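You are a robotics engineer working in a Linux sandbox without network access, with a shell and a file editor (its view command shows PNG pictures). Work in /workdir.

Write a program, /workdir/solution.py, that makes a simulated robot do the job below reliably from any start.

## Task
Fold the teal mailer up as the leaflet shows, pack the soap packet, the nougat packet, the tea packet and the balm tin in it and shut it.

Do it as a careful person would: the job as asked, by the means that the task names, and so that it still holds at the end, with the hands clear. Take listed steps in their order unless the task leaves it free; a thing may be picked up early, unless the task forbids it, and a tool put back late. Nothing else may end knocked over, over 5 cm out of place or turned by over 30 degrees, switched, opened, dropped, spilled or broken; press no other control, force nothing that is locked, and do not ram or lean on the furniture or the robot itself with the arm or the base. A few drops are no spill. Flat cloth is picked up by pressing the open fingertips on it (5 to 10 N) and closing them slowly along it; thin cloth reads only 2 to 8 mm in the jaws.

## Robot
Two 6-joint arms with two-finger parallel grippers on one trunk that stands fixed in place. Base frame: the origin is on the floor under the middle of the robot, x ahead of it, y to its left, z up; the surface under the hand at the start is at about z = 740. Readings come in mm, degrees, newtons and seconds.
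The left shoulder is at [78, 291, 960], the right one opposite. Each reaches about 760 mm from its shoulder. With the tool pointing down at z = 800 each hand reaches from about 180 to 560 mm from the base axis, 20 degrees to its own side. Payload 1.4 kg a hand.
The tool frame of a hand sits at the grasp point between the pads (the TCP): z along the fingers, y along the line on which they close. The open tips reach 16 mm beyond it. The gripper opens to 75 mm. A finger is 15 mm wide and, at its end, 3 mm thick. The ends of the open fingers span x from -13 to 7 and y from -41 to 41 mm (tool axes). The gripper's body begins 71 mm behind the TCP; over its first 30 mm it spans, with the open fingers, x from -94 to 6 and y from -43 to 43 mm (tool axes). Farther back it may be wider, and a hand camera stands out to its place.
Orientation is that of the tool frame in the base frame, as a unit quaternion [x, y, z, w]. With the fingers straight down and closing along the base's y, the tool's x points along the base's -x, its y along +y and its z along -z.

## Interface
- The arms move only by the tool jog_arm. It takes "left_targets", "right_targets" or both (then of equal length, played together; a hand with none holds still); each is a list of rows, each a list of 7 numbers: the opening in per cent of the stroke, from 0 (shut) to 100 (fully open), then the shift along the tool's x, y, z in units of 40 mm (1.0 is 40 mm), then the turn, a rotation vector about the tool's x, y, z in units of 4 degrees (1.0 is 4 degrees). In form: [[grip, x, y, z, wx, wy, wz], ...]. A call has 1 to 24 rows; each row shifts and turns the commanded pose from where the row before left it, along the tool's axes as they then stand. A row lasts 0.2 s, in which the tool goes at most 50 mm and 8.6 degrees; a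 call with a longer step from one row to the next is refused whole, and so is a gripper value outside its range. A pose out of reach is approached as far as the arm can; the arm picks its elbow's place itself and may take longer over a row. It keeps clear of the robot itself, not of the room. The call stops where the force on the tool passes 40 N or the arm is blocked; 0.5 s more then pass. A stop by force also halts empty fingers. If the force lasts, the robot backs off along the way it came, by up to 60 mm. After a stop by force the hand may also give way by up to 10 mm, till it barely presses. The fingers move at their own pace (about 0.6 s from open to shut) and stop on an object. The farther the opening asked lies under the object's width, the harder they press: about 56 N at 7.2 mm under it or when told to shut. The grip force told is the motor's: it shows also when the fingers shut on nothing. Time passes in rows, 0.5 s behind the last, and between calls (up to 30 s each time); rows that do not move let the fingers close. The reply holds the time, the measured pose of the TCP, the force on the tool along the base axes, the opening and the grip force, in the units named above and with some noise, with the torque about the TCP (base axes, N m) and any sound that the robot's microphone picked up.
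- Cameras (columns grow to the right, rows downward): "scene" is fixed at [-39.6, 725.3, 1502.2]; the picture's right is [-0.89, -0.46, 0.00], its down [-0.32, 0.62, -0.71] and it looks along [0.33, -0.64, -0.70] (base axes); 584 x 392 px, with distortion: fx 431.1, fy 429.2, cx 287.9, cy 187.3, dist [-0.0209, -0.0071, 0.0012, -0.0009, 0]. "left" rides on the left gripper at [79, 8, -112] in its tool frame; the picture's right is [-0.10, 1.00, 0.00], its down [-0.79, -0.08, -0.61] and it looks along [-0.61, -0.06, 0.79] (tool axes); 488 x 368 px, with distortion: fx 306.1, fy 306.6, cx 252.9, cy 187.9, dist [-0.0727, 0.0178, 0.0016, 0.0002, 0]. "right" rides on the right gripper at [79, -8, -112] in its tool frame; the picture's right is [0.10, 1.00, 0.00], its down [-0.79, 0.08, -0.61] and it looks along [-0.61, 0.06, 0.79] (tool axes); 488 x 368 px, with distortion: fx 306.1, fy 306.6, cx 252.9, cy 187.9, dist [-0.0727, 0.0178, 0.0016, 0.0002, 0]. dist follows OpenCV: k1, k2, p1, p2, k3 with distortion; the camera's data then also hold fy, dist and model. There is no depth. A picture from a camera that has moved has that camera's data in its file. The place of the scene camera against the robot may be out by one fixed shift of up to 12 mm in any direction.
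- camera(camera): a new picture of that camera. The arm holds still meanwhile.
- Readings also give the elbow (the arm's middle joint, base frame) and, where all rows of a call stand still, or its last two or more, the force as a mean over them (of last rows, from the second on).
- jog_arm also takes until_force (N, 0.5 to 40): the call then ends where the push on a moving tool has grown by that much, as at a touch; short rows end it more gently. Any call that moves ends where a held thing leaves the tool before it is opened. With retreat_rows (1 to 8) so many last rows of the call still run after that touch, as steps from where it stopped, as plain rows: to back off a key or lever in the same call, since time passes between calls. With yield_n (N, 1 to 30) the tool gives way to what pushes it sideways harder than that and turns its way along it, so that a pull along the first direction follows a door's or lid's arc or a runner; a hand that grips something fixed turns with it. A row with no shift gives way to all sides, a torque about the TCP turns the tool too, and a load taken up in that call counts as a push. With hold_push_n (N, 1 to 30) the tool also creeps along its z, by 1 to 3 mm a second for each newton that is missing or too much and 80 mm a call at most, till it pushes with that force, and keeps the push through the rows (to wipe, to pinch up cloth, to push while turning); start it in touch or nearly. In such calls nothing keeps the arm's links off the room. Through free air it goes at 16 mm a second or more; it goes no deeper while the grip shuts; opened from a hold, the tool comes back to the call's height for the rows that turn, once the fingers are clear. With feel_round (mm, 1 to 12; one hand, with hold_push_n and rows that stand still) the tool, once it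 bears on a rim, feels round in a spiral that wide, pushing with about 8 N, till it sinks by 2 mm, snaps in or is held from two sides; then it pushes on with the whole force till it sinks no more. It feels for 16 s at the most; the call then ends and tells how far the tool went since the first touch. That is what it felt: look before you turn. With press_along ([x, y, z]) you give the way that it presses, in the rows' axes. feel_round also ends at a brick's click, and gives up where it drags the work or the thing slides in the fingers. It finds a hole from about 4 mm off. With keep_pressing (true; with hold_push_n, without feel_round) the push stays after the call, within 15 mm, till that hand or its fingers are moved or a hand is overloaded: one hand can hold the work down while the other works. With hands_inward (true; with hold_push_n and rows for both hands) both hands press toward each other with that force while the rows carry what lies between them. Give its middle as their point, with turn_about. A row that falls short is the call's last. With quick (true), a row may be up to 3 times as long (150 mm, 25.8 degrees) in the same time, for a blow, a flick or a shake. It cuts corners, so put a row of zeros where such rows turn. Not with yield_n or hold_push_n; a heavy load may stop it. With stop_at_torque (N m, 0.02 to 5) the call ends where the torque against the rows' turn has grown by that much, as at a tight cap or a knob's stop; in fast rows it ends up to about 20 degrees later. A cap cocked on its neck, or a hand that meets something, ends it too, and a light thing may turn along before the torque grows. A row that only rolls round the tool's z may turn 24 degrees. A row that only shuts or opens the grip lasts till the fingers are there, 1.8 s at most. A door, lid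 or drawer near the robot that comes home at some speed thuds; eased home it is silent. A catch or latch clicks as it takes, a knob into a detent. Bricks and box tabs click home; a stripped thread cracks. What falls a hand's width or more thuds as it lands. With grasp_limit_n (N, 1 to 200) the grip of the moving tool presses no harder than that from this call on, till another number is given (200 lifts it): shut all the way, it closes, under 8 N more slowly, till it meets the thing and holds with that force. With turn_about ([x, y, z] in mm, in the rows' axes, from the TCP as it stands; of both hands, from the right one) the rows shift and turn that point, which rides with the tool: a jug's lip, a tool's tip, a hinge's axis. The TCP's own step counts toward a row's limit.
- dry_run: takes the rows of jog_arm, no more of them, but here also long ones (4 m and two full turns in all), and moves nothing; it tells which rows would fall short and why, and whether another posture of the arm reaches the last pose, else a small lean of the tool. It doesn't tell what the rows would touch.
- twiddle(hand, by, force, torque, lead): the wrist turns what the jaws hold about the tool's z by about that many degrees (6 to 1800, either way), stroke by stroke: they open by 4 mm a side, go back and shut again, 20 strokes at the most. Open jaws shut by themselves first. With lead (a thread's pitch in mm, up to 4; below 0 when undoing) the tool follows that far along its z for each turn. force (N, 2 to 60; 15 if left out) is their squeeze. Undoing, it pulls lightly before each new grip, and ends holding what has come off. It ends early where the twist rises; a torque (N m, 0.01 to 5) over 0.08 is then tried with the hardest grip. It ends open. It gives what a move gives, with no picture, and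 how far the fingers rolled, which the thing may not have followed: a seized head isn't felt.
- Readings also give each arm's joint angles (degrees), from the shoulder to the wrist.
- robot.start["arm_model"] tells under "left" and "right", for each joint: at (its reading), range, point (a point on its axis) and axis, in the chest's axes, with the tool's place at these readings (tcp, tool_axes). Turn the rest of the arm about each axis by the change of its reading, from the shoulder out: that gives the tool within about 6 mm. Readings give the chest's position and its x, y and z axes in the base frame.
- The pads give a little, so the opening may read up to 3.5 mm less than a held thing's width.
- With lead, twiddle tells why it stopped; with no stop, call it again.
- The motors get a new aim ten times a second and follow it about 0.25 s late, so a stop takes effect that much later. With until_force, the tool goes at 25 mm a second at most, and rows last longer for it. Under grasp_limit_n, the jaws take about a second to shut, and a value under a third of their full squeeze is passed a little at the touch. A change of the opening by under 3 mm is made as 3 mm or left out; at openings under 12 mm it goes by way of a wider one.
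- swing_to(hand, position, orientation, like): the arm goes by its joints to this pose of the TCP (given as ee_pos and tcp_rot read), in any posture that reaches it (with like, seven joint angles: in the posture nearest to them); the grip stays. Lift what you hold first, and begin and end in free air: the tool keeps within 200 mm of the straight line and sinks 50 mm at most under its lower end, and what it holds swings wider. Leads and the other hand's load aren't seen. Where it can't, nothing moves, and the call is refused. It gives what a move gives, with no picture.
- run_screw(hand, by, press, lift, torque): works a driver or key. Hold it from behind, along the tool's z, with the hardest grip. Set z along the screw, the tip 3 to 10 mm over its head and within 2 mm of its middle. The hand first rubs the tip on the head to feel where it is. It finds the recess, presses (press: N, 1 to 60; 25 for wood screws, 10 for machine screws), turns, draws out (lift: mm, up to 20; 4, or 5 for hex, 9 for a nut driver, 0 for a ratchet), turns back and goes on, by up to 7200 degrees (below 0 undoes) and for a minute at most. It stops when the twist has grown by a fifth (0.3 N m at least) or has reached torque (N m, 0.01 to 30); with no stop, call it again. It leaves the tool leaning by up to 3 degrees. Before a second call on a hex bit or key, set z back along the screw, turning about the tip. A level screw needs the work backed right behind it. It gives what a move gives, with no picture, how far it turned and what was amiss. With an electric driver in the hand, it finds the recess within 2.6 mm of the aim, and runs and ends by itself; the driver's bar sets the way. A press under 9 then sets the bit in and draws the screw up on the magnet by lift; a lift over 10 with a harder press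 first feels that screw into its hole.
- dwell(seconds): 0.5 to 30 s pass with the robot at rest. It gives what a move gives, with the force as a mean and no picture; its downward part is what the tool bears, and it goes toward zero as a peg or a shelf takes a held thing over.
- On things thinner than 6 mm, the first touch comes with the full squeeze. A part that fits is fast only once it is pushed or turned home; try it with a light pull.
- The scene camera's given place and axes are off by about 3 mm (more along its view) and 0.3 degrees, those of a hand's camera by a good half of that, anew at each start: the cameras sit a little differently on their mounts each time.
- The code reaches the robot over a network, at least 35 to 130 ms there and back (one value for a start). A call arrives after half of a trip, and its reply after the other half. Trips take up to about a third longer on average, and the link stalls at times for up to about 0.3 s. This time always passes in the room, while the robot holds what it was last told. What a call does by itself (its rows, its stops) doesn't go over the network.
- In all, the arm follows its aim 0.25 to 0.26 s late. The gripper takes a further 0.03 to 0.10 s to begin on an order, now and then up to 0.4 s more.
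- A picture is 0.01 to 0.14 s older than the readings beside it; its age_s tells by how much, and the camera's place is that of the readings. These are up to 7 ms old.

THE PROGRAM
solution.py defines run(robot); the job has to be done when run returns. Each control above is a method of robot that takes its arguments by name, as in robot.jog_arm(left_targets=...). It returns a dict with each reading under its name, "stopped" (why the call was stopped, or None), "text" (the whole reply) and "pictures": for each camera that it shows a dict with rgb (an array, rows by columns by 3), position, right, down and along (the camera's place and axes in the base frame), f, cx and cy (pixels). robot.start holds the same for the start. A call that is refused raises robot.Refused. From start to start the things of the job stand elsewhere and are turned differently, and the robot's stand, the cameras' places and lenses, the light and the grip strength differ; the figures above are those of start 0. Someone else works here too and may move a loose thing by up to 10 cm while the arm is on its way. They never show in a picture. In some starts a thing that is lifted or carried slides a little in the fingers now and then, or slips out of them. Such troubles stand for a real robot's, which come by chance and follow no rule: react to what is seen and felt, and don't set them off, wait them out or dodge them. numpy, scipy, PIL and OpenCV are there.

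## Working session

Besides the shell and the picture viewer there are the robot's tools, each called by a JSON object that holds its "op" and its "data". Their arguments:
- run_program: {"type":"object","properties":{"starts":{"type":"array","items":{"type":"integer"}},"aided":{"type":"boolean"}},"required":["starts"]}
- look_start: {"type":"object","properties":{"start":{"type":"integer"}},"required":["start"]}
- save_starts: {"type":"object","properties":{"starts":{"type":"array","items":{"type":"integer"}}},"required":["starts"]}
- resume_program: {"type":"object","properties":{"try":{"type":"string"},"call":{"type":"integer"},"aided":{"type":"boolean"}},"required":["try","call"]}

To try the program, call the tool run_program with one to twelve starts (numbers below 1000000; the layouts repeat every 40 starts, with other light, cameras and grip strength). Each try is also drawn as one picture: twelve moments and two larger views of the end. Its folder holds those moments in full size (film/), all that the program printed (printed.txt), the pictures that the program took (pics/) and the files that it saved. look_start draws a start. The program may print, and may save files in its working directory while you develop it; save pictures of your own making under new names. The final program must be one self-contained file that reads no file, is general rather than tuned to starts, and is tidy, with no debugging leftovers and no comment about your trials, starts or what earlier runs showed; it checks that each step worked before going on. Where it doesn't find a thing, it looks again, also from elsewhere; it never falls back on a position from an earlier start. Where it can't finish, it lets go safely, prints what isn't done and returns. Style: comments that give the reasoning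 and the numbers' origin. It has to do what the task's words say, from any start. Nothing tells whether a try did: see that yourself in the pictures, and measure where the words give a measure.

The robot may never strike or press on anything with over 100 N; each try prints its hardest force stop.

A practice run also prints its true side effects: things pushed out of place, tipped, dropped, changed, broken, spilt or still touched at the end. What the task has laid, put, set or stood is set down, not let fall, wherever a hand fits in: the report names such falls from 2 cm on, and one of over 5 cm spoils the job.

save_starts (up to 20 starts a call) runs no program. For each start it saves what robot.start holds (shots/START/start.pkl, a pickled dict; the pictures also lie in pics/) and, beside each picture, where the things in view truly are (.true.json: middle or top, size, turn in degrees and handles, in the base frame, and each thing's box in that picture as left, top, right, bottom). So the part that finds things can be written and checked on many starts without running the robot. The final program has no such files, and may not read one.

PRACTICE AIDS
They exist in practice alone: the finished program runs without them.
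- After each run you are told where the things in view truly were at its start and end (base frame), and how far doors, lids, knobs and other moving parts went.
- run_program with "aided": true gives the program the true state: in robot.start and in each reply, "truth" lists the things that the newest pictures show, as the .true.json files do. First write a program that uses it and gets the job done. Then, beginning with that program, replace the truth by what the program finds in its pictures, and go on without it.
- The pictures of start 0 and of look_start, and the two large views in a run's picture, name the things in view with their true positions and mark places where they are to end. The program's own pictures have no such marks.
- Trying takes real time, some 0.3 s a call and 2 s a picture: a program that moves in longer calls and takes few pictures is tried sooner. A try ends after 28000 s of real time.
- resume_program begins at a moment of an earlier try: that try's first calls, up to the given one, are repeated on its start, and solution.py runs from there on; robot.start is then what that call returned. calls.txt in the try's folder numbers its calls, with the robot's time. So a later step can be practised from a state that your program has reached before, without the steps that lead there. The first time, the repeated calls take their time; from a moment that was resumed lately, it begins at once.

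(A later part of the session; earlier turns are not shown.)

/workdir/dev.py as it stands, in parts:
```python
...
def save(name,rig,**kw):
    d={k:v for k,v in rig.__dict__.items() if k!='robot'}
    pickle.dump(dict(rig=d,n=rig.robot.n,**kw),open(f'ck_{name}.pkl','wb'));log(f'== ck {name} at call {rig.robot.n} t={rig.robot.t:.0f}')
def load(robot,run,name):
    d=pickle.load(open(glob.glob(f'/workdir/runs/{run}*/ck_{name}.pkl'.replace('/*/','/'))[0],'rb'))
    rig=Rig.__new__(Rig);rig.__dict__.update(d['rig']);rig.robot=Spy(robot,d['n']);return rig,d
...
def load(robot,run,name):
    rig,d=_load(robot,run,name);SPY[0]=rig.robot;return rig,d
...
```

```bash
cd /workdir && grep -n "def gaze" -A10 src/*.py; ls runs/157_start212/film; python - <<'E'
import glob,json
fs=sorted(glob.glob('runs/157_start212/pics/*_left.json'),key=lambda f:int(f.split('/')[-1].split('_')[0]))
print(len(fs))
for f in fs[-32:]:
    d=json.load(open(f));print(f.split('/')[-1],[round(x) for x in d['position']],[round(x,2) for x in d['along']])
E
```

```text
src/a_geom.py:137:def gaze(position, target):
src/a_geom.py-138-    """The tool pose at `position` from which the hand's camera sees `target` above the fingers,
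src/a_geom.py-139-    that is 24 degrees from the tool's z toward the gripper's back."""
src/a_geom.py-140-    rot = hand_down(0)
src/a_geom.py-141-    for _ in range(4):
src/a_geom.py-142-        sight = np.subtract(target, position) - rot @ CAMERA
src/a_geom.py-143-        slant = np.degrees(np.arctan2(np.hypot(*sight[:2]), -sight[2]))
src/a_geom.py-144-        rot = hand_down(bearing(sight), slant - 24, bearing(sight))
src/a_geom.py-145-    return pose(position, rot)
00_0s.png
01_50s.png
02_106s.png
03_177s.png
04_273s.png
05_427s.png
06_593s.png
07_774s.png
08_956s.png
09_1176s.png
10_1453s.png
11_1737s.png
87
724_left.json [241, 296, 1080] [0.48, -0.75, -0.46]
730_left.json [348, 131, 1046] [0.44, -0.55, -0.72]
733_left.json [398, 466, 997] [0.61, 0.15, -0.78]
738_left.json [354, 446, 927] [0.79, 0.23, -0.56]
751_left.json [448, 345, 1085] [-0.03, -0.87, -0.49]
756_left.json [242, 296, 1080] [0.47, -0.75, -0.46]
762_left.json [347, 130, 1048] [0.44, -0.54, -0.72]
765_left.json [395, 466, 998] [0.61, 0.14, -0.78]
769_left.json [314, 372, 926] [0.8, 0.21, -0.56]
787_left.json [448, 345, 1087] [-0.04, -0.86, -0.5]
792_left.json [243, 296, 1081] [0.47, -0.75, -0.46]
797_left.json [294, 452, 993] [0.59, 0.2, -0.78]
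801_left.json [209, 400, 851] [0.9, 0.41, -0.11]
819_left.json [448, 345, 1087] [-0.04, -0.87, -0.49]
825_left.json [242, 297, 1081] [0.47, -0.75, -0.46]
852_left.json [448, 346, 1088] [-0.03, -0.86, -0.5]
857_left.json [242, 295, 1082] [0.48, -0.75, -0.46]
885_left.json [449, 347, 1088] [-0.03, -0.86, -0.5]
890_left.json [242, 297, 1082] [0.47, -0.75, -0.46]
895_left.json [449, 345, 1086] [-0.03, -0.87, -0.5]
900_left.json [243, 297, 1082] [0.47, -0.75, -0.47]
906_left.json [350, 134, 1049] [0.43, -0.54, -0.72]
938_left.json [449, 345, 1087] [-0.03, -0.87, -0.49]
943_left.json [242, 296, 1081] [0.48, -0.75, -0.46]
976_left.json [449, 347, 1083] [-0.03, -0.87, -0.49]
981_left.json [243, 296, 1082] [0.48, -0.75, -0.46]
1006_left.json [449, 347, 1087] [-0.02, -0.87, -0.49]
1011_left.json [242, 297, 1081] [0.48, -0.75, -0.46]
1066_left.json [443, 345, 1086] [-0.01, -0.87, -0.5]
1071_left.json [239, 294, 1081] [0.49, -0.74, -0.46]
1080_left.json [452, 344, 1085] [-0.05, -0.85, -0.52]
1085_left.json [243, 296, 1082] [0.47, -0.74, -0.47]
```

```bash
cd /workdir && cat > verify.py <<'E'
import glob,json,sys,numpy as np
from PIL import Image,ImageDraw
runs=sorted(glob.glob(f'runs/{sys.argv[1]}_start*'))
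A,B=[],[]
for r in runs:
    fs=sorted(glob.glob(r+'/pics/*_left.json'),key=lambda f:int(f.split('/')[-1].split('_')[0]))
    ins=[f for f in fs if (lambda d:np.linalg.norm(np.array(d['position'])-(348,130,1048))<45 and d['along'][2]<-0.66)(json.load(open(f)))]
    for L,f in((A,ins[-1][:-4]+'png'),(B,sorted(glob.glob(r+'/film/*'))[-1])):
        im=Image.open(f).convert('RGB')
        im=im.crop((64,0,444,290)) if L is A else im.resize((400,268))
        ImageDraw.Draw(im).text((4,4),r.split('start')[1],fill='yellow');L.append(im)
for L,n in((A,'inside'),(B,'ends')):
    w,h=L[0].size;M=Image.new('RGB',(4*w,h*((len(L)+3)//4)))
    for i,im in enumerate(L):M.paste(im,(i%4*w,i//4*h))
    M.save(f'v/{n}.png')
E
python verify.py 157
```

```text
(no output)
```

View /workdir/v/inside.png

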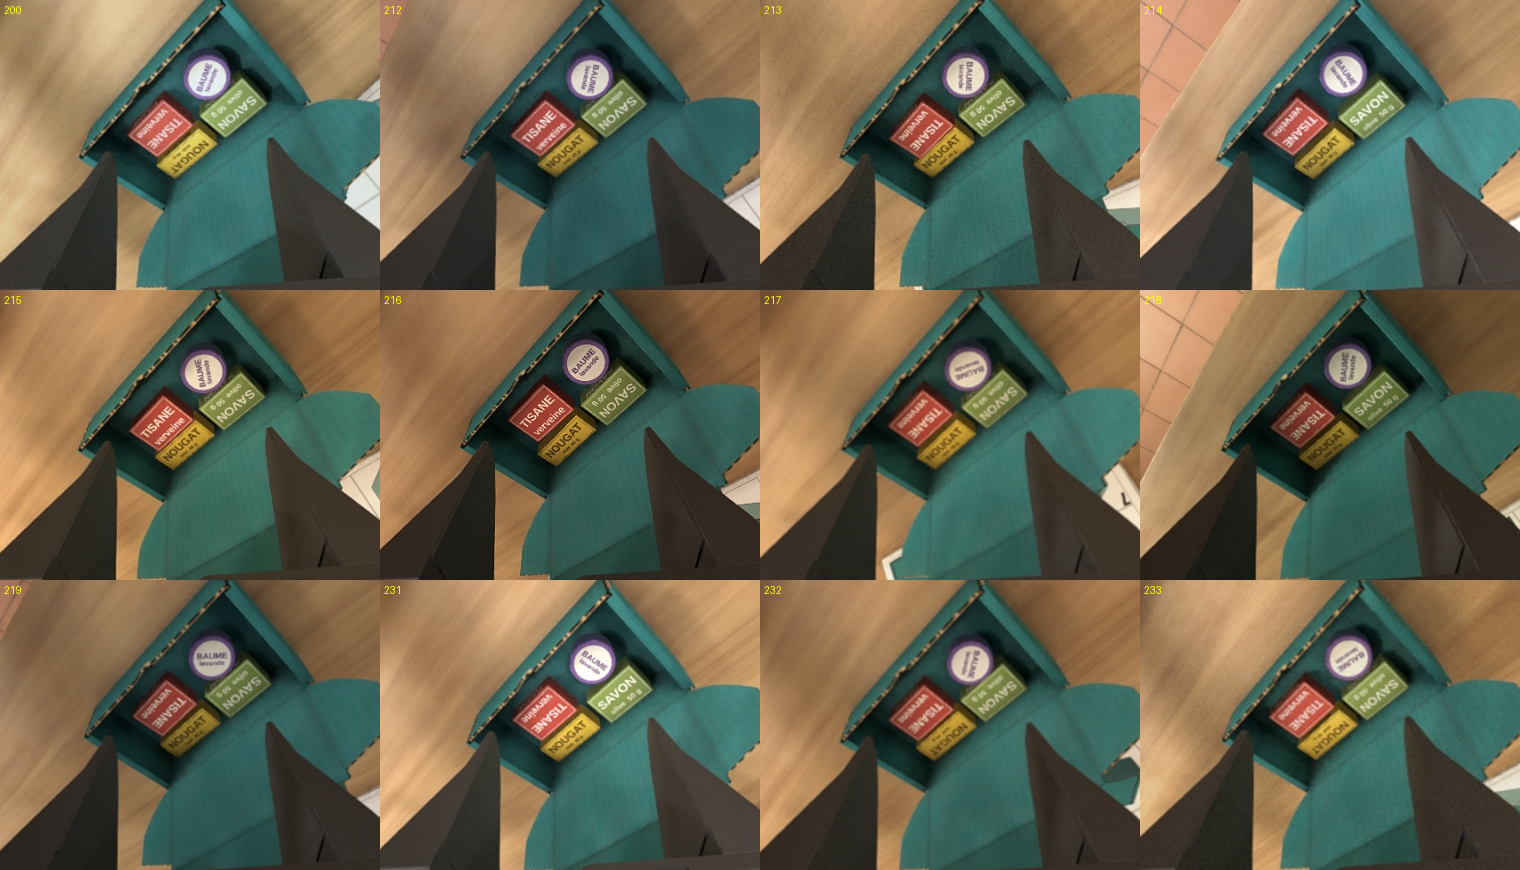

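View /workdir/v/ends.png

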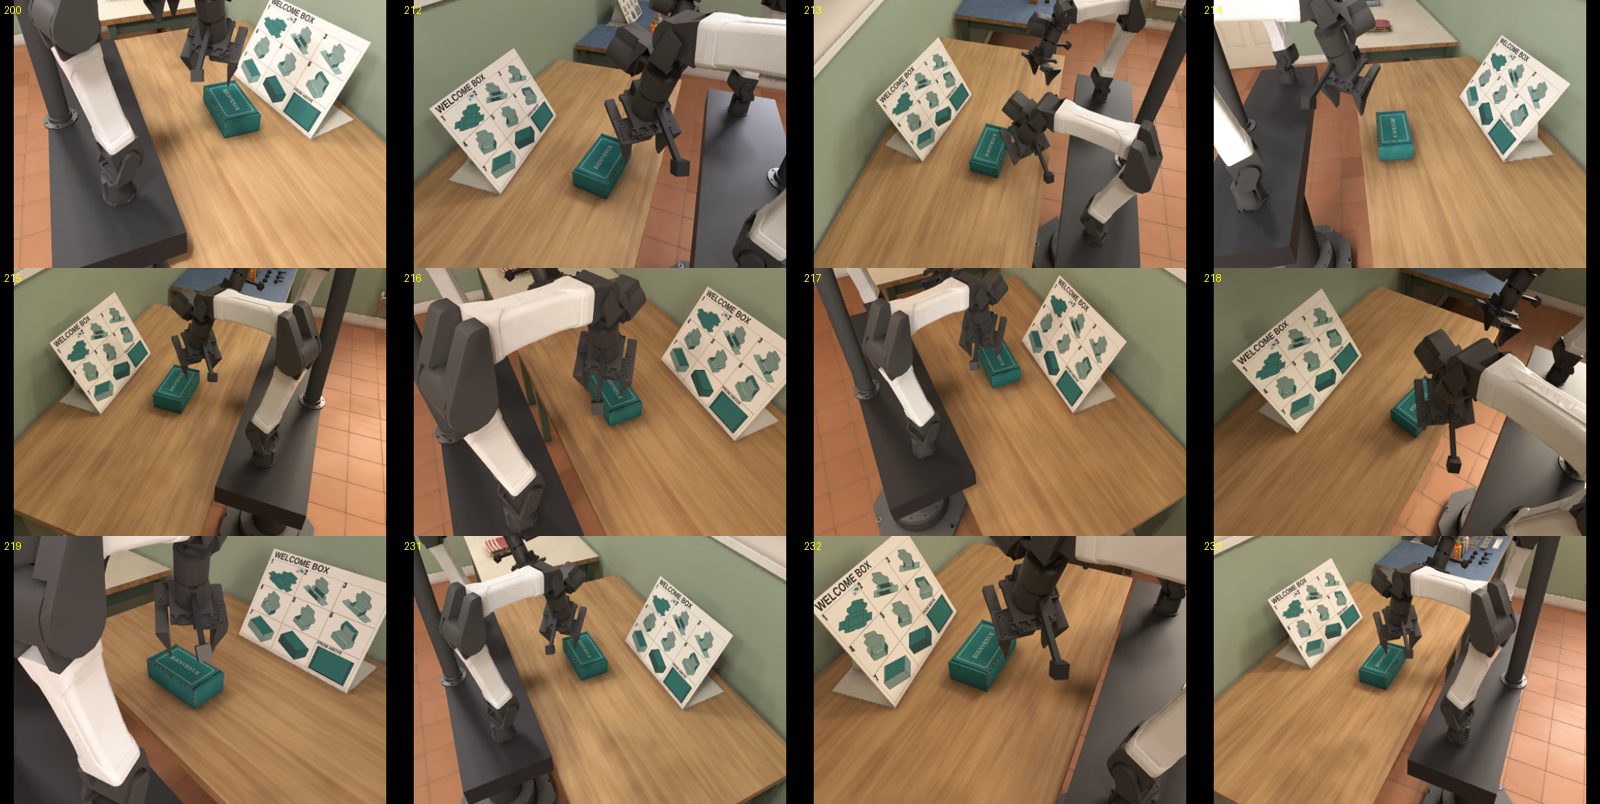

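{"op": "run_program", "data": {"starts": [234,235,236,237,278,239,260,261,262,263,264,265]}}

```text
start 234: the program ran to its end; ended at 1769 s after 1051 calls; force stops 0; side effects: none; picture: runs/158_start234/film.png
truly, at the start (base frame, mm): teal mailer middle [446.0, -81.0, 741.0], turned -130.0 degrees; soap packet middle [304.0, 131.0, 751.0], turned 19.0 degrees; teal mailer inside top [449.0, -84.0, 743.0], turned -130.0 degrees; nougat packet middle [527.0, 242.0, 750.0], turned 71.0 degrees; tea packet middle [302.0, -340.0, 751.0], turned 145.0 degrees; balm tin middle [560.0, -461.0, 751.0], turned 44.0 degrees; teal mailer right inner wall middle [322.0, -227.0, 741.0], turned to 0.0 degrees (shut 90.0, open 0.0); teal mailer right wall top middle [342.0, -203.0, 741.0], turned to 0.0 degrees (shut 90.0, open 0.0); teal mailer right outer wall middle [363.0, -178.0, 741.0], turned to -0.0 degrees (shut 90.0, open 0.0); teal mailer right front ear middle [304.0, -118.0, 741.0], turned to -0.0 degrees (shut 90.0, open 0.0); teal mailer right back ear middle [433.0, -227.0, 741.0], turned to 0.0 degrees (shut 90.0, open 0.0); teal mailer front wall middle [381.0, -26.0, 741.0], turned to 0.0 degrees (shut 90.0, open 0.0); teal mailer left front ear middle [459.0, 65.0, 741.0], turned to -0.0 degrees (shut 90.0, open 0.0); teal mailer right lid wing middle [506.0, -274.0, 741.0], turned to 0.0 degrees (shut 90.0, open 0.0); teal mailer left outer wall middle [528.0, 16.0, 741.0], turned to -0.0 degrees (shut 90.0, open 0.0); teal mailer back wall middle [511.0, -137.0, 741.0], turned to -0.0 degrees (shut 90.0, open 0.0)
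truly, at the end (base frame, mm): teal mailer right wall top middle [429.0, -115.0, 799.0], turned to 93.7 degrees (shut 90.0, open 0.0); teal mailer left wall top middle [456.0, 73.0, 799.0], turned to 91.1 degrees (shut 90.0, open 0.0); teal mailer right outer wall middle [429.0, -119.0, 771.0], turned to 89.5 degrees (shut 90.0, open 0.0); teal mailer right lid wing middle [431.0, -103.0, 776.0], turned to 102.4 degrees (shut 90.0, open 0.0); teal mailer right inner wall middle [430.0, -112.0, 771.0], turned to 85.6 degrees (shut 90.0, open 0.0); teal mailer left outer wall middle [457.0, 77.0, 771.0], turned to 89.5 degrees (shut 90.0, open 0.0); teal mailer left lid wing middle [455.0, 61.0, 776.0], turned to 102.2 degrees (shut 90.0, open 0.0); teal mailer left inner wall middle [456.0, 69.0, 771.0], turned to 88.2 degrees (shut 90.0, open 0.0); teal mailer front wall middle [386.0, -13.0, 770.0], turned to 89.1 degrees (shut 90.0, open 0.0); teal mailer lid middle [443.0, -21.0, 797.0], turned to 91.1 degrees (shut 90.0, open 0.0); teal mailer tuck flap middle [389.0, -13.0, 769.0], turned to 88.4 degrees (shut 90.0, open 0.0); teal mailer back wall middle [498.0, -29.0, 771.0], turned to 91.3 degrees (shut 90.0, open 0.0)
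truly, parts that move: teal mailer right inner wall turns from 90 (shut) to 0 (open) degrees: 0 at the start, -0.1 to 109 on the way, 85.6 at the end; teal mailer right wall top turns from 90 (shut) to 0 (open) degrees: 0 at the start, 0 to 99 on the way, 93.7 at the end; teal mailer right outer wall turns from 90 (shut) to 0 (open) degrees: -0 at the start, -0.1 to 90.4 on the way, 89.5 at the end; teal mailer right front ear turns from 90 (shut) to 0 (open) degrees: -0 at the start, -3.4 to 141 on the way, 89.5 at the end; teal mailer right back ear turns from 90 (shut) to 0 (open) degrees: 0 at the start, -0.8 to 125.9 on the way, 89.5 at the end; teal mailer front wall turns from 90 (shut) to 0 (open) degrees: 0 at the start, 0 to 136.3 on the way, 89.1 at the end; teal mailer left front ear turns from 90 (shut) to 0 (open) degrees: -0 at the start, -3.4 to 157.5 on the way, 89.5 at the end; teal mailer right lid wing turns from 90 (shut) to 0 (open) degrees: 0 at the start, 0 to 172 on the way, 102.4 at the end
The mailer is folded, packed and shut.

start 235: the program ran to its end; ended at 1772 s after 1073 calls; force stops 0; side effects: none; picture: runs/158_start235/film.png
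truly, at the start (base frame, mm): teal mailer middle [401.0, -45.0, 741.0], turned 110.0 degrees; soap packet middle [409.0, 281.0, 751.0], turned -147.0 degrees; teal mailer inside top [398.0, -46.0, 743.0], turned 110.0 degrees; nougat packet middle [544.0, 204.0, 750.0], turned 59.0 degrees; tea packet middle [604.0, -360.0, 751.0], turned 85.0 degrees; balm tin middle [495.0, -382.0, 751.0], turned 107.0 degrees; teal mailer right wall top middle [346.0, 105.0, 741.0], turned to 0.0 degrees (shut 90.0, open 0.0); teal mailer right inner wall middle [335.0, 135.0, 741.0], turned to 0.0 degrees (shut 90.0, open 0.0); teal mailer right outer wall middle [357.0, 74.0, 741.0], turned to -0.0 degrees (shut 90.0, open 0.0); teal mailer right back ear middle [281.0, 38.0, 741.0], turned to 0.0 degrees (shut 90.0, open 0.0); teal mailer right front ear middle [439.0, 97.0, 741.0], turned to -0.0 degrees (shut 90.0, open 0.0); teal mailer left lid wing middle [279.0, -206.0, 741.0], turned to 0.0 degrees (shut 90.0, open 0.0); teal mailer back wall middle [321.0, -75.0, 741.0], turned to -0.0 degrees (shut 90.0, open 0.0); teal mailer left back ear middle [364.0, -187.0, 741.0], turned to 0.0 degrees (shut 90.0, open 0.0); teal mailer lid middle [243.0, -104.0, 741.0], turned to -0.0 degrees (shut 90.0, open 0.0); teal mailer right lid wing middle [204.0, -3.0, 741.0], turned to 0.0 degrees (shut 90.0, open 0.0)
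truly, at the end (base frame, mm): teal mailer right wall top middle [448.0, -102.0, 799.0], turned to 93.9 degrees (shut 90.0, open 0.0); teal mailer left wall top middle [460.0, 88.0, 799.0], turned to 92.0 degrees (shut 90.0, open 0.0); teal mailer right lid wing middle [448.0, -88.0, 778.0], turned to 104.1 degrees (shut 90.0, open 0.0); teal mailer right outer wall middle [448.0, -105.0, 771.0], turned to 89.5 degrees (shut 90.0, open 0.0); teal mailer right inner wall middle [448.0, -98.0, 771.0], turned to 85.4 degrees (shut 90.0, open 0.0); teal mailer left lid wing middle [459.0, 76.0, 778.0], turned to 102.1 degrees (shut 90.0, open 0.0); teal mailer left outer wall middle [460.0, 92.0, 771.0], turned to 89.5 degrees (shut 90.0, open 0.0); teal mailer left inner wall middle [460.0, 85.0, 771.0], turned to 87.3 degrees (shut 90.0, open 0.0); teal mailer lid middle [454.0, -7.0, 799.0], turned to 89.4 degrees (shut 90.0, open 0.0); teal mailer tuck flap middle [400.0, -3.0, 773.0], turned to 90.2 degrees (shut 90.0, open 0.0); teal mailer front wall middle [397.0, -3.0, 770.0], turned to 89.1 degrees (shut 90.0, open 0.0); teal mailer back wall middle [510.0, -10.0, 771.0], turned to 91.3 degrees (shut 90.0, open 0.0)
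truly, parts that move: teal mailer right wall top turns from 90 (shut) to 0 (open) degrees: 0 at the start, 0 to 98.2 on the way, 93.9 at the end; teal mailer right inner wall turns from 90 (shut) to 0 (open) degrees: 0 at the start, -0.3 to 111 on the way, 85.4 at the end; teal mailer right outer wall turns from 90 (shut) to 0 (open) degrees: -0 at the start, -0 to 90.4 on the way, 89.5 at the end; teal mailer right back ear turns from 90 (shut) to 0 (open) degrees: 0 at the start, -14.4 to 130.7 on the way, 89.5 at the end; teal mailer right front ear turns from 90 (shut) to 0 (open) degrees: -0 at the start, -8.5 to 135.8 on the way, 89.5 at the end; teal mailer left lid wing turns from 90 (shut) to 0 (open) degrees: 0 at the start, -0.5 to 172 on the way, 102.1 at the end; teal mailer back wall turns from 90 (shut) to 0 (open) degrees: -0 at the start, -0 to 141.7 on the way, 91.3 at the end; teal mailer left back ear turns from 90 (shut) to 0 (open) degrees: 0 at the start, -14.4 to 162.5 on the way, 89.5 at the end
The mailer is folded, packed and shut.

start 236: the program ran to its end; ended at 1720 s after 1065 calls; force stops 0; side effects: none; picture: runs/158_start236/film.png
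truly, at the start (base frame, mm): teal mailer middle [384.0, 97.0, 741.0], turned 163.0 degrees; soap packet middle [359.0, 306.0, 751.0], turned -79.0 degrees; teal mailer inside top [383.0, 93.0, 743.0], turned 163.0 degrees; nougat packet middle [434.0, 308.0, 750.0], turned -57.0 degrees; tea packet middle [284.0, -372.0, 751.0], turned -50.0 degrees; balm tin middle [436.0, -339.0, 751.0], turned 122.0 degrees; teal mailer tuck flap middle [311.0, -142.0, 741.0], turned to -0.0 degrees (shut 90.0, open 0.0); teal mailer front wall middle [410.0, 178.0, 741.0], turned to 0.0 degrees (shut 90.0, open 0.0); teal mailer lid middle [335.0, -65.0, 741.0], turned to -0.0 degrees (shut 90.0, open 0.0); teal mailer right front ear middle [295.0, 212.0, 741.0], turned to -0.0 degrees (shut 90.0, open 0.0); teal mailer right outer wall middle [263.0, 134.0, 741.0], turned to -0.0 degrees (shut 90.0, open 0.0); teal mailer right lid wing middle [231.0, -34.0, 741.0], turned to 0.0 degrees (shut 90.0, open 0.0); teal mailer right wall top middle [232.0, 144.0, 741.0], turned to -0.0 degrees (shut 90.0, open 0.0); teal mailer left lid wing middle [438.0, -98.0, 741.0], turned to 0.0 degrees (shut 90.0, open 0.0); teal mailer back wall middle [359.0, 15.0, 741.0], turned to -0.0 degrees (shut 90.0, open 0.0); teal mailer right inner wall middle [201.0, 153.0, 741.0], turned to 0.0 degrees (shut 90.0, open 0.0)
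truly, at the end (base frame, mm): teal mailer left wall top middle [448.0, 102.0, 799.0], turned to 91.6 degrees (shut 90.0, open 0.0); teal mailer right wall top middle [444.0, -89.0, 799.0], turned to 93.5 degrees (shut 90.0, open 0.0); teal mailer left lid wing middle [447.0, 89.0, 778.0], turned to 102.1 degrees (shut 90.0, open 0.0); teal mailer left outer wall middle [448.0, 105.0, 771.0], turned to 89.5 degrees (shut 90.0, open 0.0); teal mailer right lid wing middle [444.0, -76.0, 778.0], turned to 102.9 degrees (shut 90.0, open 0.0); teal mailer right outer wall middle [444.0, -92.0, 771.0], turned to 89.5 degrees (shut 90.0, open 0.0); teal mailer left inner wall middle [447.0, 98.0, 771.0], turned to 87.7 degrees (shut 90.0, open 0.0); teal mailer right inner wall middle [444.0, -85.0, 771.0], turned to 85.7 degrees (shut 90.0, open 0.0); teal mailer tuck flap middle [392.0, 7.0, 773.0], turned to 90.6 degrees (shut 90.0, open 0.0); teal mailer front wall middle [389.0, 7.0, 770.0], turned to 89.1 degrees (shut 90.0, open 0.0); teal mailer lid middle [446.0, 6.0, 799.0], turned to 89.0 degrees (shut 90.0, open 0.0); teal mailer back wall middle [502.0, 5.0, 771.0], turned to 91.3 degrees (shut 90.0, open 0.0)
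truly, parts that move: teal mailer tuck flap turns from 90 (shut) to 0 (open) degrees: -0 at the start, -0 to 116 on the way, 90.6 at the end; teal mailer front wall turns from 90 (shut) to 0 (open) degrees: 0 at the start, 0 to 142.6 on the way, 89.1 at the end; teal mailer lid turns from 90 (shut) to 0 (open) degrees: -0 at the start, -5.6 to 90.2 on the way, 89 at the end; teal mailer right front ear turns from 90 (shut) to 0 (open) degrees: -0 at the start, -17.5 to 137.1 on the way, 89.5 at the end; teal mailer right outer wall turns from 90 (shut) to 0 (open) degrees: -0 at the start, -0.1 to 90.4 on the way, 89.5 at the end; teal mailer right lid wing turns from 90 (shut) to 0 (open) degrees: 0 at the start, 0 to 172 on the way, 102.9 at the end; teal mailer right wall top turns from 90 (shut) to 0 (open) degrees: -0 at the start, -0 to 94.9 on the way, 93.5 at the end; teal mailer left lid wing turns from 90 (shut) to 0 (open) degrees: 0 at the start, -0.4 to 172 on the way, 102.1 at the end
The mailer is folded, packed and shut.

start 237: the program ran to its end; ended at 2069 s after 1237 calls; force stops 0; side effects: none; picture: runs/158_start237/film.png
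truly, at the start (base frame, mm): teal mailer middle [424.0, -17.0, 741.0], turned -58.0 degrees; soap packet middle [357.0, 286.0, 751.0], turned 28.0 degrees; teal mailer inside top [428.0, -15.0, 743.0], turned -58.0 degrees; nougat packet middle [494.0, 298.0, 750.0], turned -106.0 degrees; tea packet middle [339.0, -477.0, 751.0], turned 126.0 degrees; balm tin middle [516.0, -405.0, 751.0], turned -86.0 degrees; teal mailer left wall top middle [339.0, 118.0, 741.0], turned to 0.0 degrees (shut 90.0, open 0.0); teal mailer left outer wall middle [356.0, 91.0, 741.0], turned to -0.0 degrees (shut 90.0, open 0.0); teal mailer left inner wall middle [322.0, 145.0, 741.0], turned to 0.0 degrees (shut 90.0, open 0.0); teal mailer left front ear middle [289.0, 39.0, 741.0], turned to -0.0 degrees (shut 90.0, open 0.0); teal mailer right front ear middle [417.0, -163.0, 741.0], turned to -0.0 degrees (shut 90.0, open 0.0); teal mailer left back ear middle [431.0, 129.0, 741.0], turned to 0.0 degrees (shut 90.0, open 0.0); teal mailer right wall top middle [510.0, -152.0, 741.0], turned to 0.0 degrees (shut 90.0, open 0.0); teal mailer right outer wall middle [492.0, -125.0, 741.0], turned to -0.0 degrees (shut 90.0, open 0.0); teal mailer right inner wall middle [527.0, -179.0, 741.0], turned to 0.0 degrees (shut 90.0, open 0.0); teal mailer front wall middle [352.0, -63.0, 741.0], turned to 0.0 degrees (shut 90.0, open 0.0)
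truly, at the end (base frame, mm): teal mailer right wall top middle [444.0, -86.0, 799.0], turned to 93.2 degrees (shut 90.0, open 0.0); teal mailer left wall top middle [450.0, 104.0, 799.0], turned to 93.0 degrees (shut 90.0, open 0.0); teal mailer left lid wing middle [449.0, 92.0, 778.0], turned to 102.1 degrees (shut 90.0, open 0.0); teal mailer right outer wall middle [444.0, -89.0, 771.0], turned to 89.5 degrees (shut 90.0, open 0.0); teal mailer right lid wing middle [444.0, -72.0, 778.0], turned to 105.3 degrees (shut 90.0, open 0.0); teal mailer left outer wall middle [450.0, 108.0, 771.0], turned to 89.5 degrees (shut 90.0, open 0.0); teal mailer right inner wall middle [444.0, -82.0, 771.0], turned to 86.1 degrees (shut 90.0, open 0.0); teal mailer left inner wall middle [450.0, 100.0, 771.0], turned to 86.3 degrees (shut 90.0, open 0.0); teal mailer tuck flap middle [393.0, 11.0, 773.0], turned to 90.2 degrees (shut 90.0, open 0.0); teal mailer front wall middle [390.0, 11.0, 770.0], turned to 89.1 degrees (shut 90.0, open 0.0); teal mailer lid middle [447.0, 9.0, 799.0], turned to 89.4 degrees (shut 90.0, open 0.0); teal mailer back wall middle [503.0, 7.0, 771.0], turned to 91.3 degrees (shut 90.0, open 0.0)
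truly, parts that move: teal mailer left wall top turns from 90 (shut) to 0 (open) degrees: 0 at the start, -0.1 to 99.2 on the way, 93 at the end; teal mailer left outer wall turns from 90 (shut) to 0 (open) degrees: -0 at the start, -0.1 to 90.4 on the way, 89.5 at the end; teal mailer left inner wall turns from 90 (shut) to 0 (open) degrees: 0 at the start, -1.4 to 107.5 on the way, 86.3 at the end; teal mailer left front ear turns from 90 (shut) to 0 (open) degrees: -0 at the start, -14.1 to 153.7 on the way, 89.5 at the end; teal mailer right front ear turns from 90 (shut) to 0 (open) degrees: -0 at the start, -14.1 to 132.9 on the way, 89.5 at the end; teal mailer left back ear turns from 90 (shut) to 0 (open) degrees: 0 at the start, -11.1 to 163.9 on the way, 89.5 at the end; teal mailer right wall top turns from 90 (shut) to 0 (open) degrees: 0 at the start, 0 to 94.5 on the way, 93.2 at the end; teal mailer right outer wall turns from 90 (shut) to 0 (open) degrees: -0 at the start, -0.1 to 90.4 on the way, 89.5 at the end
The mailer is folded, packed and shut.

start 278: the program ran to its end; ended at 2843 s after 1753 calls; force stops 0; side effects: none; picture: runs/158_start278/film.png
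truly, at the start (base frame, mm): teal mailer middle [313.0, 206.0, 741.0], turned 41.0 degrees; teal mailer inside top [310.0, 209.0, 743.0], turned 41.0 degrees; tea packet middle [579.0, 1.0, 751.0], turned -85.0 degrees; balm tin middle [266.0, -37.0, 751.0], turned 133.0 degrees; teal mailer left front ear middle [277.0, 64.0, 741.0], turned to -0.0 degrees (shut 90.0, open 0.0); teal mailer left wall top middle [192.0, 102.0, 741.0], turned to 0.0 degrees (shut 90.0, open 0.0); teal mailer left outer wall middle [216.0, 123.0, 741.0], turned to -0.0 degrees (shut 90.0, open 0.0); teal mailer left inner wall middle [168.0, 81.0, 741.0], turned to 0.0 degrees (shut 90.0, open 0.0); teal mailer front wall middle [368.0, 142.0, 741.0], turned to 0.0 degrees (shut 90.0, open 0.0); teal mailer right lid wing middle [283.0, 406.0, 741.0], turned to 0.0 degrees (shut 90.0, open 0.0); teal mailer right back ear middle [348.0, 349.0, 741.0], turned to 0.0 degrees (shut 90.0, open 0.0); teal mailer lid middle [202.0, 335.0, 741.0], turned to -0.0 degrees (shut 90.0, open 0.0); teal mailer left back ear middle [167.0, 192.0, 741.0], turned to 0.0 degrees (shut 90.0, open 0.0); teal mailer back wall middle [256.0, 271.0, 741.0], turned to -0.0 degrees (shut 90.0, open 0.0); teal mailer tuck flap middle [149.0, 395.0, 741.0], turned to -0.0 degrees (shut 90.0, open 0.0); teal mailer right outer wall middle [409.0, 290.0, 741.0], turned to -0.0 degrees (shut 90.0, open 0.0)
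truly, at the end (base frame, mm): teal mailer middle [434.0, -21.0, 741.0], turned -109.0 degrees; balm tin middle [419.0, 33.0, 754.0], turned -52.0 degrees; teal mailer right wall top middle [403.0, -111.0, 799.0], turned to 94.2 degrees (shut 90.0, open 0.0); teal mailer right lid wing middle [406.0, -99.0, 788.0], turned to 102.1 degrees (shut 90.0, open 0.0); teal mailer right outer wall middle [401.0, -114.0, 771.0], turned to 89.5 degrees (shut 90.0, open 0.0); teal mailer left wall top middle [465.0, 69.0, 800.0], turned to 90.1 degrees (shut 90.0, open 0.0); teal mailer left lid wing middle [460.0, 57.0, 788.0], turned to 101.9 degrees (shut 90.0, open 0.0); teal mailer left outer wall middle [466.0, 72.0, 771.0], turned to 89.5 degrees (shut 90.0, open 0.0); teal mailer tuck flap middle [384.0, -4.0, 791.0], turned to 95.6 degrees (shut 90.0, open 0.0); teal mailer lid middle [437.0, -22.0, 808.0], turned to 81.9 degrees (shut 90.0, open 0.0); teal mailer front wall middle [380.0, -3.0, 770.0], turned to 89.1 degrees (shut 90.0, open 0.0); teal mailer back wall middle [488.0, -40.0, 771.0], turned to 89.0 degrees (shut 90.0, open 0.0)
truly, parts that move: teal mailer left front ear turns from 90 (shut) to 0 (open) degrees: -0 at the start, -13.2 to 150.3 on the way, 89.5 at the end; teal mailer left wall top turns from 90 (shut) to 0 (open) degrees: 0 at the start, -0.6 to 98.2 on the way, 90.1 at the end; teal mailer left outer wall turns from 90 (shut) to 0 (open) degrees: -0 at the start, -0.1 to 90.3 on the way, 89.5 at the end; teal mailer left inner wall turns from 90 (shut) to 0 (open) degrees: 0 at the start, -0.1 to 107.6 on the way, 89.2 at the end; teal mailer front wall turns from 90 (shut) to 0 (open) degrees: 0 at the start, 0 to 141.1 on the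 way, 89.1 at the end; teal mailer right lid wing turns from 90 (shut) to 0 (open) degrees: 0 at the start, -0.2 to 172 on the way, 102.1 at the end; teal mailer right back ear turns from 90 (shut) to 0 (open) degrees: 0 at the start, -10.5 to 126.5 on the way, 89.5 at the end; teal mailer lid turns from 90 (shut) to 0 (open) degrees: -0 at the start, -12.1 to 85.6 on the way, 81.9 at the end
Stopped because the lid won't stay shut. Not done: shut the lid.

start 239: the program ran to its end; ended at 1703 s after 1034 calls; force stops 1, the hardest at 40 N; side effects: none; picture: runs/158_start239/film.png
truly, at the start (base frame, mm): teal mailer middle [490.0, 123.0, 741.0], turned 116.0 degrees; soap packet middle [332.0, 455.0, 751.0], turned 138.0 degrees; teal mailer inside top [486.0, 121.0, 743.0], turned 116.0 degrees; nougat packet middle [460.0, 397.0, 750.0], turned -156.0 degrees; tea packet middle [361.0, -196.0, 751.0], turned 73.0 degrees; balm tin middle [543.0, -195.0, 751.0], turned 79.0 degrees; teal mailer tuck flap middle [265.0, 15.0, 741.0], turned to -0.0 degrees (shut 90.0, open 0.0); teal mailer right back ear middle [362.0, 195.0, 741.0], turned to 0.0 degrees (shut 90.0, open 0.0); teal mailer right lid wing middle [290.0, 147.0, 741.0], turned to 0.0 degrees (shut 90.0, open 0.0); teal mailer right inner wall middle [407.0, 296.0, 741.0], turned to 0.0 degrees (shut 90.0, open 0.0); teal mailer right wall top middle [421.0, 267.0, 741.0], turned to 0.0 degrees (shut 90.0, open 0.0); teal mailer lid middle [337.0, 50.0, 741.0], turned to -0.0 degrees (shut 90.0, open 0.0); teal mailer left lid wing middle [383.0, -48.0, 741.0], turned to 0.0 degrees (shut 90.0, open 0.0); teal mailer right outer wall middle [435.0, 238.0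, 741.0], turned to -0.0 degrees (shut 90.0, open 0.0); teal mailer back wall middle [413.0, 86.0, 741.0], turned to -0.0 degrees (shut 90.0, open 0.0); teal mailer left back ear middle [466.0, -21.0, 741.0], turned to 0.0 degrees (shut 90.0, open 0.0)
truly, at the end (base frame, mm): teal mailer right wall top middle [436.0, -101.0, 799.0], turned to 93.6 degrees (shut 90.0, open 0.0); teal mailer left wall top middle [461.0, 88.0, 800.0], turned to 86.6 degrees (shut 90.0, open 0.0); teal mailer right outer wall middle [435.0, -104.0, 771.0], turned to 89.5 degrees (shut 90.0, open 0.0); teal mailer right lid wing middle [437.0, -87.0, 779.0], turned to 104.7 degrees (shut 90.0, open 0.0); teal mailer right inner wall middle [436.0, -97.0, 771.0], turned to 85.7 degrees (shut 90.0, open 0.0); teal mailer left lid wing middle [459.0, 75.0, 778.0], turned to 102.2 degrees (shut 90.0, open 0.0); teal mailer left outer wall middle [461.0, 91.0, 771.0], turned to 89.5 degrees (shut 90.0, open 0.0); teal mailer left inner wall middle [460.0, 84.0, 771.0], turned to 92.6 degrees (shut 90.0, open 0.0); teal mailer tuck flap middle [395.0, 1.0, 773.0], turned to 90.5 degrees (shut 90.0, open 0.0); teal mailer front wall middle [392.0, 1.0, 770.0], turned to 89.1 degrees (shut 90.0, open 0.0); teal mailer lid middle [448.0, -7.0, 799.0], turned to 89.1 degrees (shut 90.0, open 0.0); teal mailer back wall middle [504.0, -14.0, 771.0], turned to 91.3 degrees (shut 90.0, open 0.0)
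truly, parts that move: teal mailer tuck flap turns from 90 (shut) to 0 (open) degrees: -0 at the start, -0 to 116 on the way, 90.5 at the end; teal mailer right back ear turns from 90 (shut) to 0 (open) degrees: 0 at the start, -3.6 to 129 on the way, 89.5 at the end; teal mailer right lid wing turns from 90 (shut) to 0 (open) degrees: 0 at the start, -0.1 to 172 on the way, 104.7 at the end; teal mailer right inner wall turns from 90 (shut) to 0 (open) degrees: 0 at the start, -0.2 to 112.3 on the way, 85.7 at the end; teal mailer right wall top turns from 90 (shut) to 0 (open) degrees: 0 at the start, -0.6 to 95 on the way, 93.6 at the end; teal mailer lid turns from 90 (shut) to 0 (open) degrees: -0 at the start, -7.9 to 90.3 on the way, 89.1 at the end; teal mailer left lid wing turns from 90 (shut) to 0 (open) degrees: 0 at the start, -1.5 to 172 on the way, 102.2 at the end; teal mailer right outer wall turns from 90 (shut) to 0 (open) degrees: -0 at the start, -0.1 to 90.4 on the way, 89.5 at the end
The mailer is folded, packed and shut.

start 260: the program ran to its end; ended at 1799 s after 1068 calls; force stops 0; side effects: none; picture: runs/158_start260/film.png
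truly, at the start (base frame, mm): teal mailer middle [337.0, 9.0, 741.0], turned -160.0 degrees; teal mailer inside top [338.0, 6.0, 743.0], turned -160.0 degrees; nougat packet middle [335.0, 251.0, 750.0], turned 55.0 degrees; tea packet middle [352.0, -339.0, 751.0], turned 43.0 degrees; teal mailer front wall middle [308.0, 90.0, 741.0], turned to 0.0 degrees (shut 90.0, open 0.0); teal mailer right lid wing middle [293.0, -188.0, 741.0], turned to 0.0 degrees (shut 90.0, open 0.0); teal mailer lid middle [395.0, -150.0, 741.0], turned to -0.0 degrees (shut 90.0, open 0.0); teal mailer tuck flap middle [422.0, -225.0, 741.0], turned to -0.0 degrees (shut 90.0, open 0.0); teal mailer left front ear middle [421.0, 129.0, 741.0], turned to -0.0 degrees (shut 90.0, open 0.0); teal mailer back wall middle [366.0, -71.0, 741.0], turned to -0.0 degrees (shut 90.0, open 0.0); teal mailer right back ear middle [253.0, -111.0, 741.0], turned to 0.0 degrees (shut 90.0, open 0.0); teal mailer left outer wall middle [457.0, 53.0, 741.0], turned to -0.0 degrees (shut 90.0, open 0.0); teal mailer left lid wing middle [497.0, -114.0, 741.0], turned to 0.0 degrees (shut 90.0, open 0.0); teal mailer right outer wall middle [217.0, -34.0, 741.0], turned to -0.0 degrees (shut 90.0, open 0.0); teal mailer left wall top middle [487.0, 64.0, 741.0], turned to 0.0 degrees (shut 90.0, open 0.0); teal mailer left inner wall middle [517.0, 75.0, 741.0], turned to 0.0 degrees (shut 90.0, open 0.0)
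truly, at the end (base frame, mm): teal mailer right wall top middle [451.0, -99.0, 799.0], turned to 93.7 degrees (shut 90.0, open 0.0); teal mailer left wall top middle [459.0, 91.0, 800.0], turned to 88.8 degrees (shut 90.0, open 0.0); teal mailer right lid wing middle [451.0, -84.0, 779.0], turned to 107.1 degrees (shut 90.0, open 0.0); teal mailer right outer wall middle [450.0, -102.0, 771.0], turned to 89.5 degrees (shut 90.0, open 0.0); teal mailer left lid wing middle [458.0, 79.0, 778.0], turned to 102.3 degrees (shut 90.0, open 0.0); teal mailer left outer wall middle [459.0, 95.0, 771.0], turned to 89.5 degrees (shut 90.0, open 0.0); teal mailer right inner wall middle [451.0, -95.0, 771.0], turned to 85.6 degrees (shut 90.0, open 0.0); teal mailer left inner wall middle [459.0, 87.0, 771.0], turned to 90.5 degrees (shut 90.0, open 0.0); teal mailer tuck flap middle [401.0, -2.0, 773.0], turned to 90.5 degrees (shut 90.0, open 0.0); teal mailer front wall middle [398.0, -1.0, 770.0], turned to 89.1 degrees (shut 90.0, open 0.0); teal mailer lid middle [455.0, -4.0, 799.0], turned to 89.1 degrees (shut 90.0, open 0.0); teal mailer back wall middle [510.0, -6.0, 771.0], turned to 91.3 degrees (shut 90.0, open 0.0)
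truly, parts that move: teal mailer front wall turns from 90 (shut) to 0 (open) degrees: 0 at the start, 0 to 137.1 on the way, 89.1 at the end; teal mailer right lid wing turns from 90 (shut) to 0 (open) degrees: 0 at the start, -0.4 to 172 on the way, 107.1 at the end; teal mailer lid turns from 90 (shut) to 0 (open) degrees: -0 at the start, -5.8 to 89.5 on the way, 89.1 at the end; teal mailer tuck flap turns from 90 (shut) to 0 (open) degrees: -0 at the start, -0 to 115.9 on the way, 90.5 at the end; teal mailer left front ear turns from 90 (shut) to 0 (open) degrees: -0 at the start, -4.8 to 152.2 on the way, 89.5 at the end; teal mailer back wall turns from 90 (shut) to 0 (open) degrees: -0 at the start, -0 to 135.4 on the way, 91.3 at the end; teal mailer right back ear turns from 90 (shut) to 0 (open) degrees: 0 at the start, -1.3 to 126.3 on the way, 89.5 at the end; teal mailer left outer wall turns from 90 (shut) to 0 (open) degrees: -0 at the start, -0.1 to 90.4 on the way, 89.5 at the end
The mailer is folded, packed and shut.

start 261: the program ran to its end; ended at 1900 s after 1340 calls; force stops 0; side effects: none; picture: runs/158_start261/film.png
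truly, at the start (base frame, mm): teal mailer middle [312.0, 37.0, 741.0], turned -110.0 degrees; soap packet middle [477.0, 374.0, 751.0], turned 61.0 degrees; teal mailer inside top [316.0, 36.0, 743.0], turned -110.0 degrees; nougat packet middle [507.0, 209.0, 750.0], turned -15.0 degrees; tea packet middle [301.0, -285.0, 751.0], turned -85.0 degrees; balm tin middle [468.0, -234.0, 751.0], turned 57.0 degrees; teal mailer right back ear middle [349.0, -104.0, 741.0], turned to -0.0 degrees (shut 90.0, open 0.0); teal mailer right outer wall middle [268.0, -82.0, 741.0], turned to -0.0 degrees (shut 90.0, open 0.0); teal mailer right wall top middle [256.0, -112.0, 741.0], turned to 0.0 degrees (shut 90.0, open 0.0); teal mailer left outer wall middle [356.0, 157.0, 741.0], turned to -0.0 degrees (shut 90.0, open 0.0); teal mailer left front ear middle [275.0, 179.0, 742.0], turned to 0.0 degrees (shut 90.0, open 0.0); teal mailer right inner wall middle [245.0, -142.0, 741.0], turned to 0.0 degrees (shut 90.0, open 0.0); teal mailer left wall top middle [368.0, 187.0, 741.0], turned to 0.0 degrees (shut 90.0, open 0.0); teal mailer front wall middle [232.0, 67.0, 741.0], turned to 0.0 degrees (shut 90.0, open 0.0); teal mailer left inner wall middle [379.0, 217.0, 741.0], turned to 0.0 degrees (shut 90.0, open 0.0); teal mailer right lid wing middle [434.0, -123.0, 741.0], turned to 0.0 degrees (shut 90.0, open 0.0)
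truly, at the end (base frame, mm): teal mailer middle [440.0, -7.0, 778.0], turned -94.0 degrees; soap packet middle [376.0, 475.0, 751.0], turned 120.0 degrees; nougat packet middle [497.0, 478.0, 750.0], turned 23.0 degrees; tea packet middle [393.0, -460.0, 751.0], turned -117.0 degrees; balm tin middle [498.0, -460.0, 751.0], turned 65.0 degrees; teal mailer right wall top middle [462.0, -142.0, 815.0], turned to 51.6 degrees (shut 90.0, open 0.0); teal mailer right front ear middle [426.0, -104.0, 823.0], turned to 82.3 degrees (shut 90.0, open 0.0); teal mailer left inner wall middle [476.0, 175.0, 804.0], turned to 20.6 degrees (shut 90.0, open 0.0); teal mailer right inner wall middle [472.0, -115.0, 824.0], turned to 60.1 degrees (shut 90.0, open 0.0); teal mailer right outer wall middle [447.0, -124.0, 795.0], turned to 51.6 degrees (shut 90.0, open 0.0); teal mailer left front ear middle [440.0, 98.0, 824.0], turned to 67.8 degrees (shut 90.0, open 0.0); teal mailer left outer wall middle [454.0, 119.0, 784.0], turned to 15.4 degrees (shut 90.0, open 0.0); teal mailer right back ear middle [486.0, -112.0, 776.0], turned to 75.4 degrees (shut 90.0, open 0.0); teal mailer front wall middle [414.0, -5.0, 838.0], turned to 84.4 degrees (shut 90.0, open 0.0); teal mailer left back ear middle [503.0, 97.0, 774.0], turned to 59.1 degrees (shut 90.0, open 0.0); teal mailer right lid wing middle [571.0, -125.0, 802.0], turned to 0.1 degrees (shut 90.0, open 0.0)
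truly, parts that move: teal mailer right back ear turns from 90 (shut) to 0 (open) degrees: -0 at the start, -1.2 to 129.1 on the way, 75.4 at the end; teal mailer right outer wall turns from 90 (shut) to 0 (open) degrees: -0 at the start, -0.1 to 90.4 on the way, 51.6 at the end; teal mailer right wall top turns from 90 (shut) to 0 (open) degrees: 0 at the start, 0 to 99.3 on the way, 51.6 at the end; teal mailer left outer wall turns from 90 (shut) to 0 (open) degrees: -0 at the start, -0.1 to 75.3 on the way, 15.4 at the end; teal mailer left front ear turns from 90 (shut) to 0 (open) degrees: 0 at the start, -20.4 to 132.7 on the way, 67.8 at the end; teal mailer right inner wall turns from 90 (shut) to 0 (open) degrees: 0 at the start, -0.1 to 111.6 on the way, 60.1 at the end; teal mailer left wall top turns from 90 (shut) to 0 (open) degrees: 0 at the start, 0 to 9.3 on the way, 0 at the end; teal mailer front wall turns from 90 (shut) to 0 (open) degrees: 0 at the start, 0 to 143.6 on the way, 84.4 at the end
Stopped because the right side wall won't lock. Not done: lock the inner walls, pack the four things, fold the lid's wings, shut the lid.

start 262: the program ran to its end; ended at 1773 s after 1076 calls; force stops 0; side effects: none; picture: runs/158_start262/film.png
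truly, at the start (base frame, mm): teal mailer middle [397.0, -16.0, 741.0], turned -38.0 degrees; soap packet middle [346.0, 228.0, 751.0], turned -148.0 degrees; teal mailer inside top [400.0, -13.0, 743.0], turned -38.0 degrees; nougat packet middle [320.0, 363.0, 750.0], turned 57.0 degrees; tea packet middle [412.0, -386.0, 751.0], turned 150.0 degrees; balm tin middle [427.0, -242.0, 751.0], turned 27.0 degrees; teal mailer left back ear middle [355.0, 124.0, 741.0], turned to 0.0 degrees (shut 90.0, open 0.0); teal mailer left outer wall middle [297.0, 63.0, 741.0], turned to -0.0 degrees (shut 90.0, open 0.0); teal mailer left wall top middle [272.0, 83.0, 741.0], turned to 0.0 degrees (shut 90.0, open 0.0); teal mailer left inner wall middle [247.0, 103.0, 741.0], turned to 0.0 degrees (shut 90.0, open 0.0); teal mailer front wall middle [344.0, -83.0, 741.0], turned to 0.0 degrees (shut 90.0, open 0.0); teal mailer left lid wing middle [418.0, 185.0, 741.0], turned to 0.0 degrees (shut 90.0, open 0.0); teal mailer left front ear middle [251.0, -8.0, 741.0], turned to -0.0 degrees (shut 90.0, open 0.0); teal mailer back wall middle [450.0, 51.0, 741.0], turned to -0.0 degrees (shut 90.0, open 0.0); teal mailer right front ear middle [439.0, -156.0, 741.0], turned to -0.0 degrees (shut 90.0, open 0.0); teal mailer lid middle [502.0, 117.0, 741.0], turned to -0.0 degrees (shut 90.0, open 0.0)
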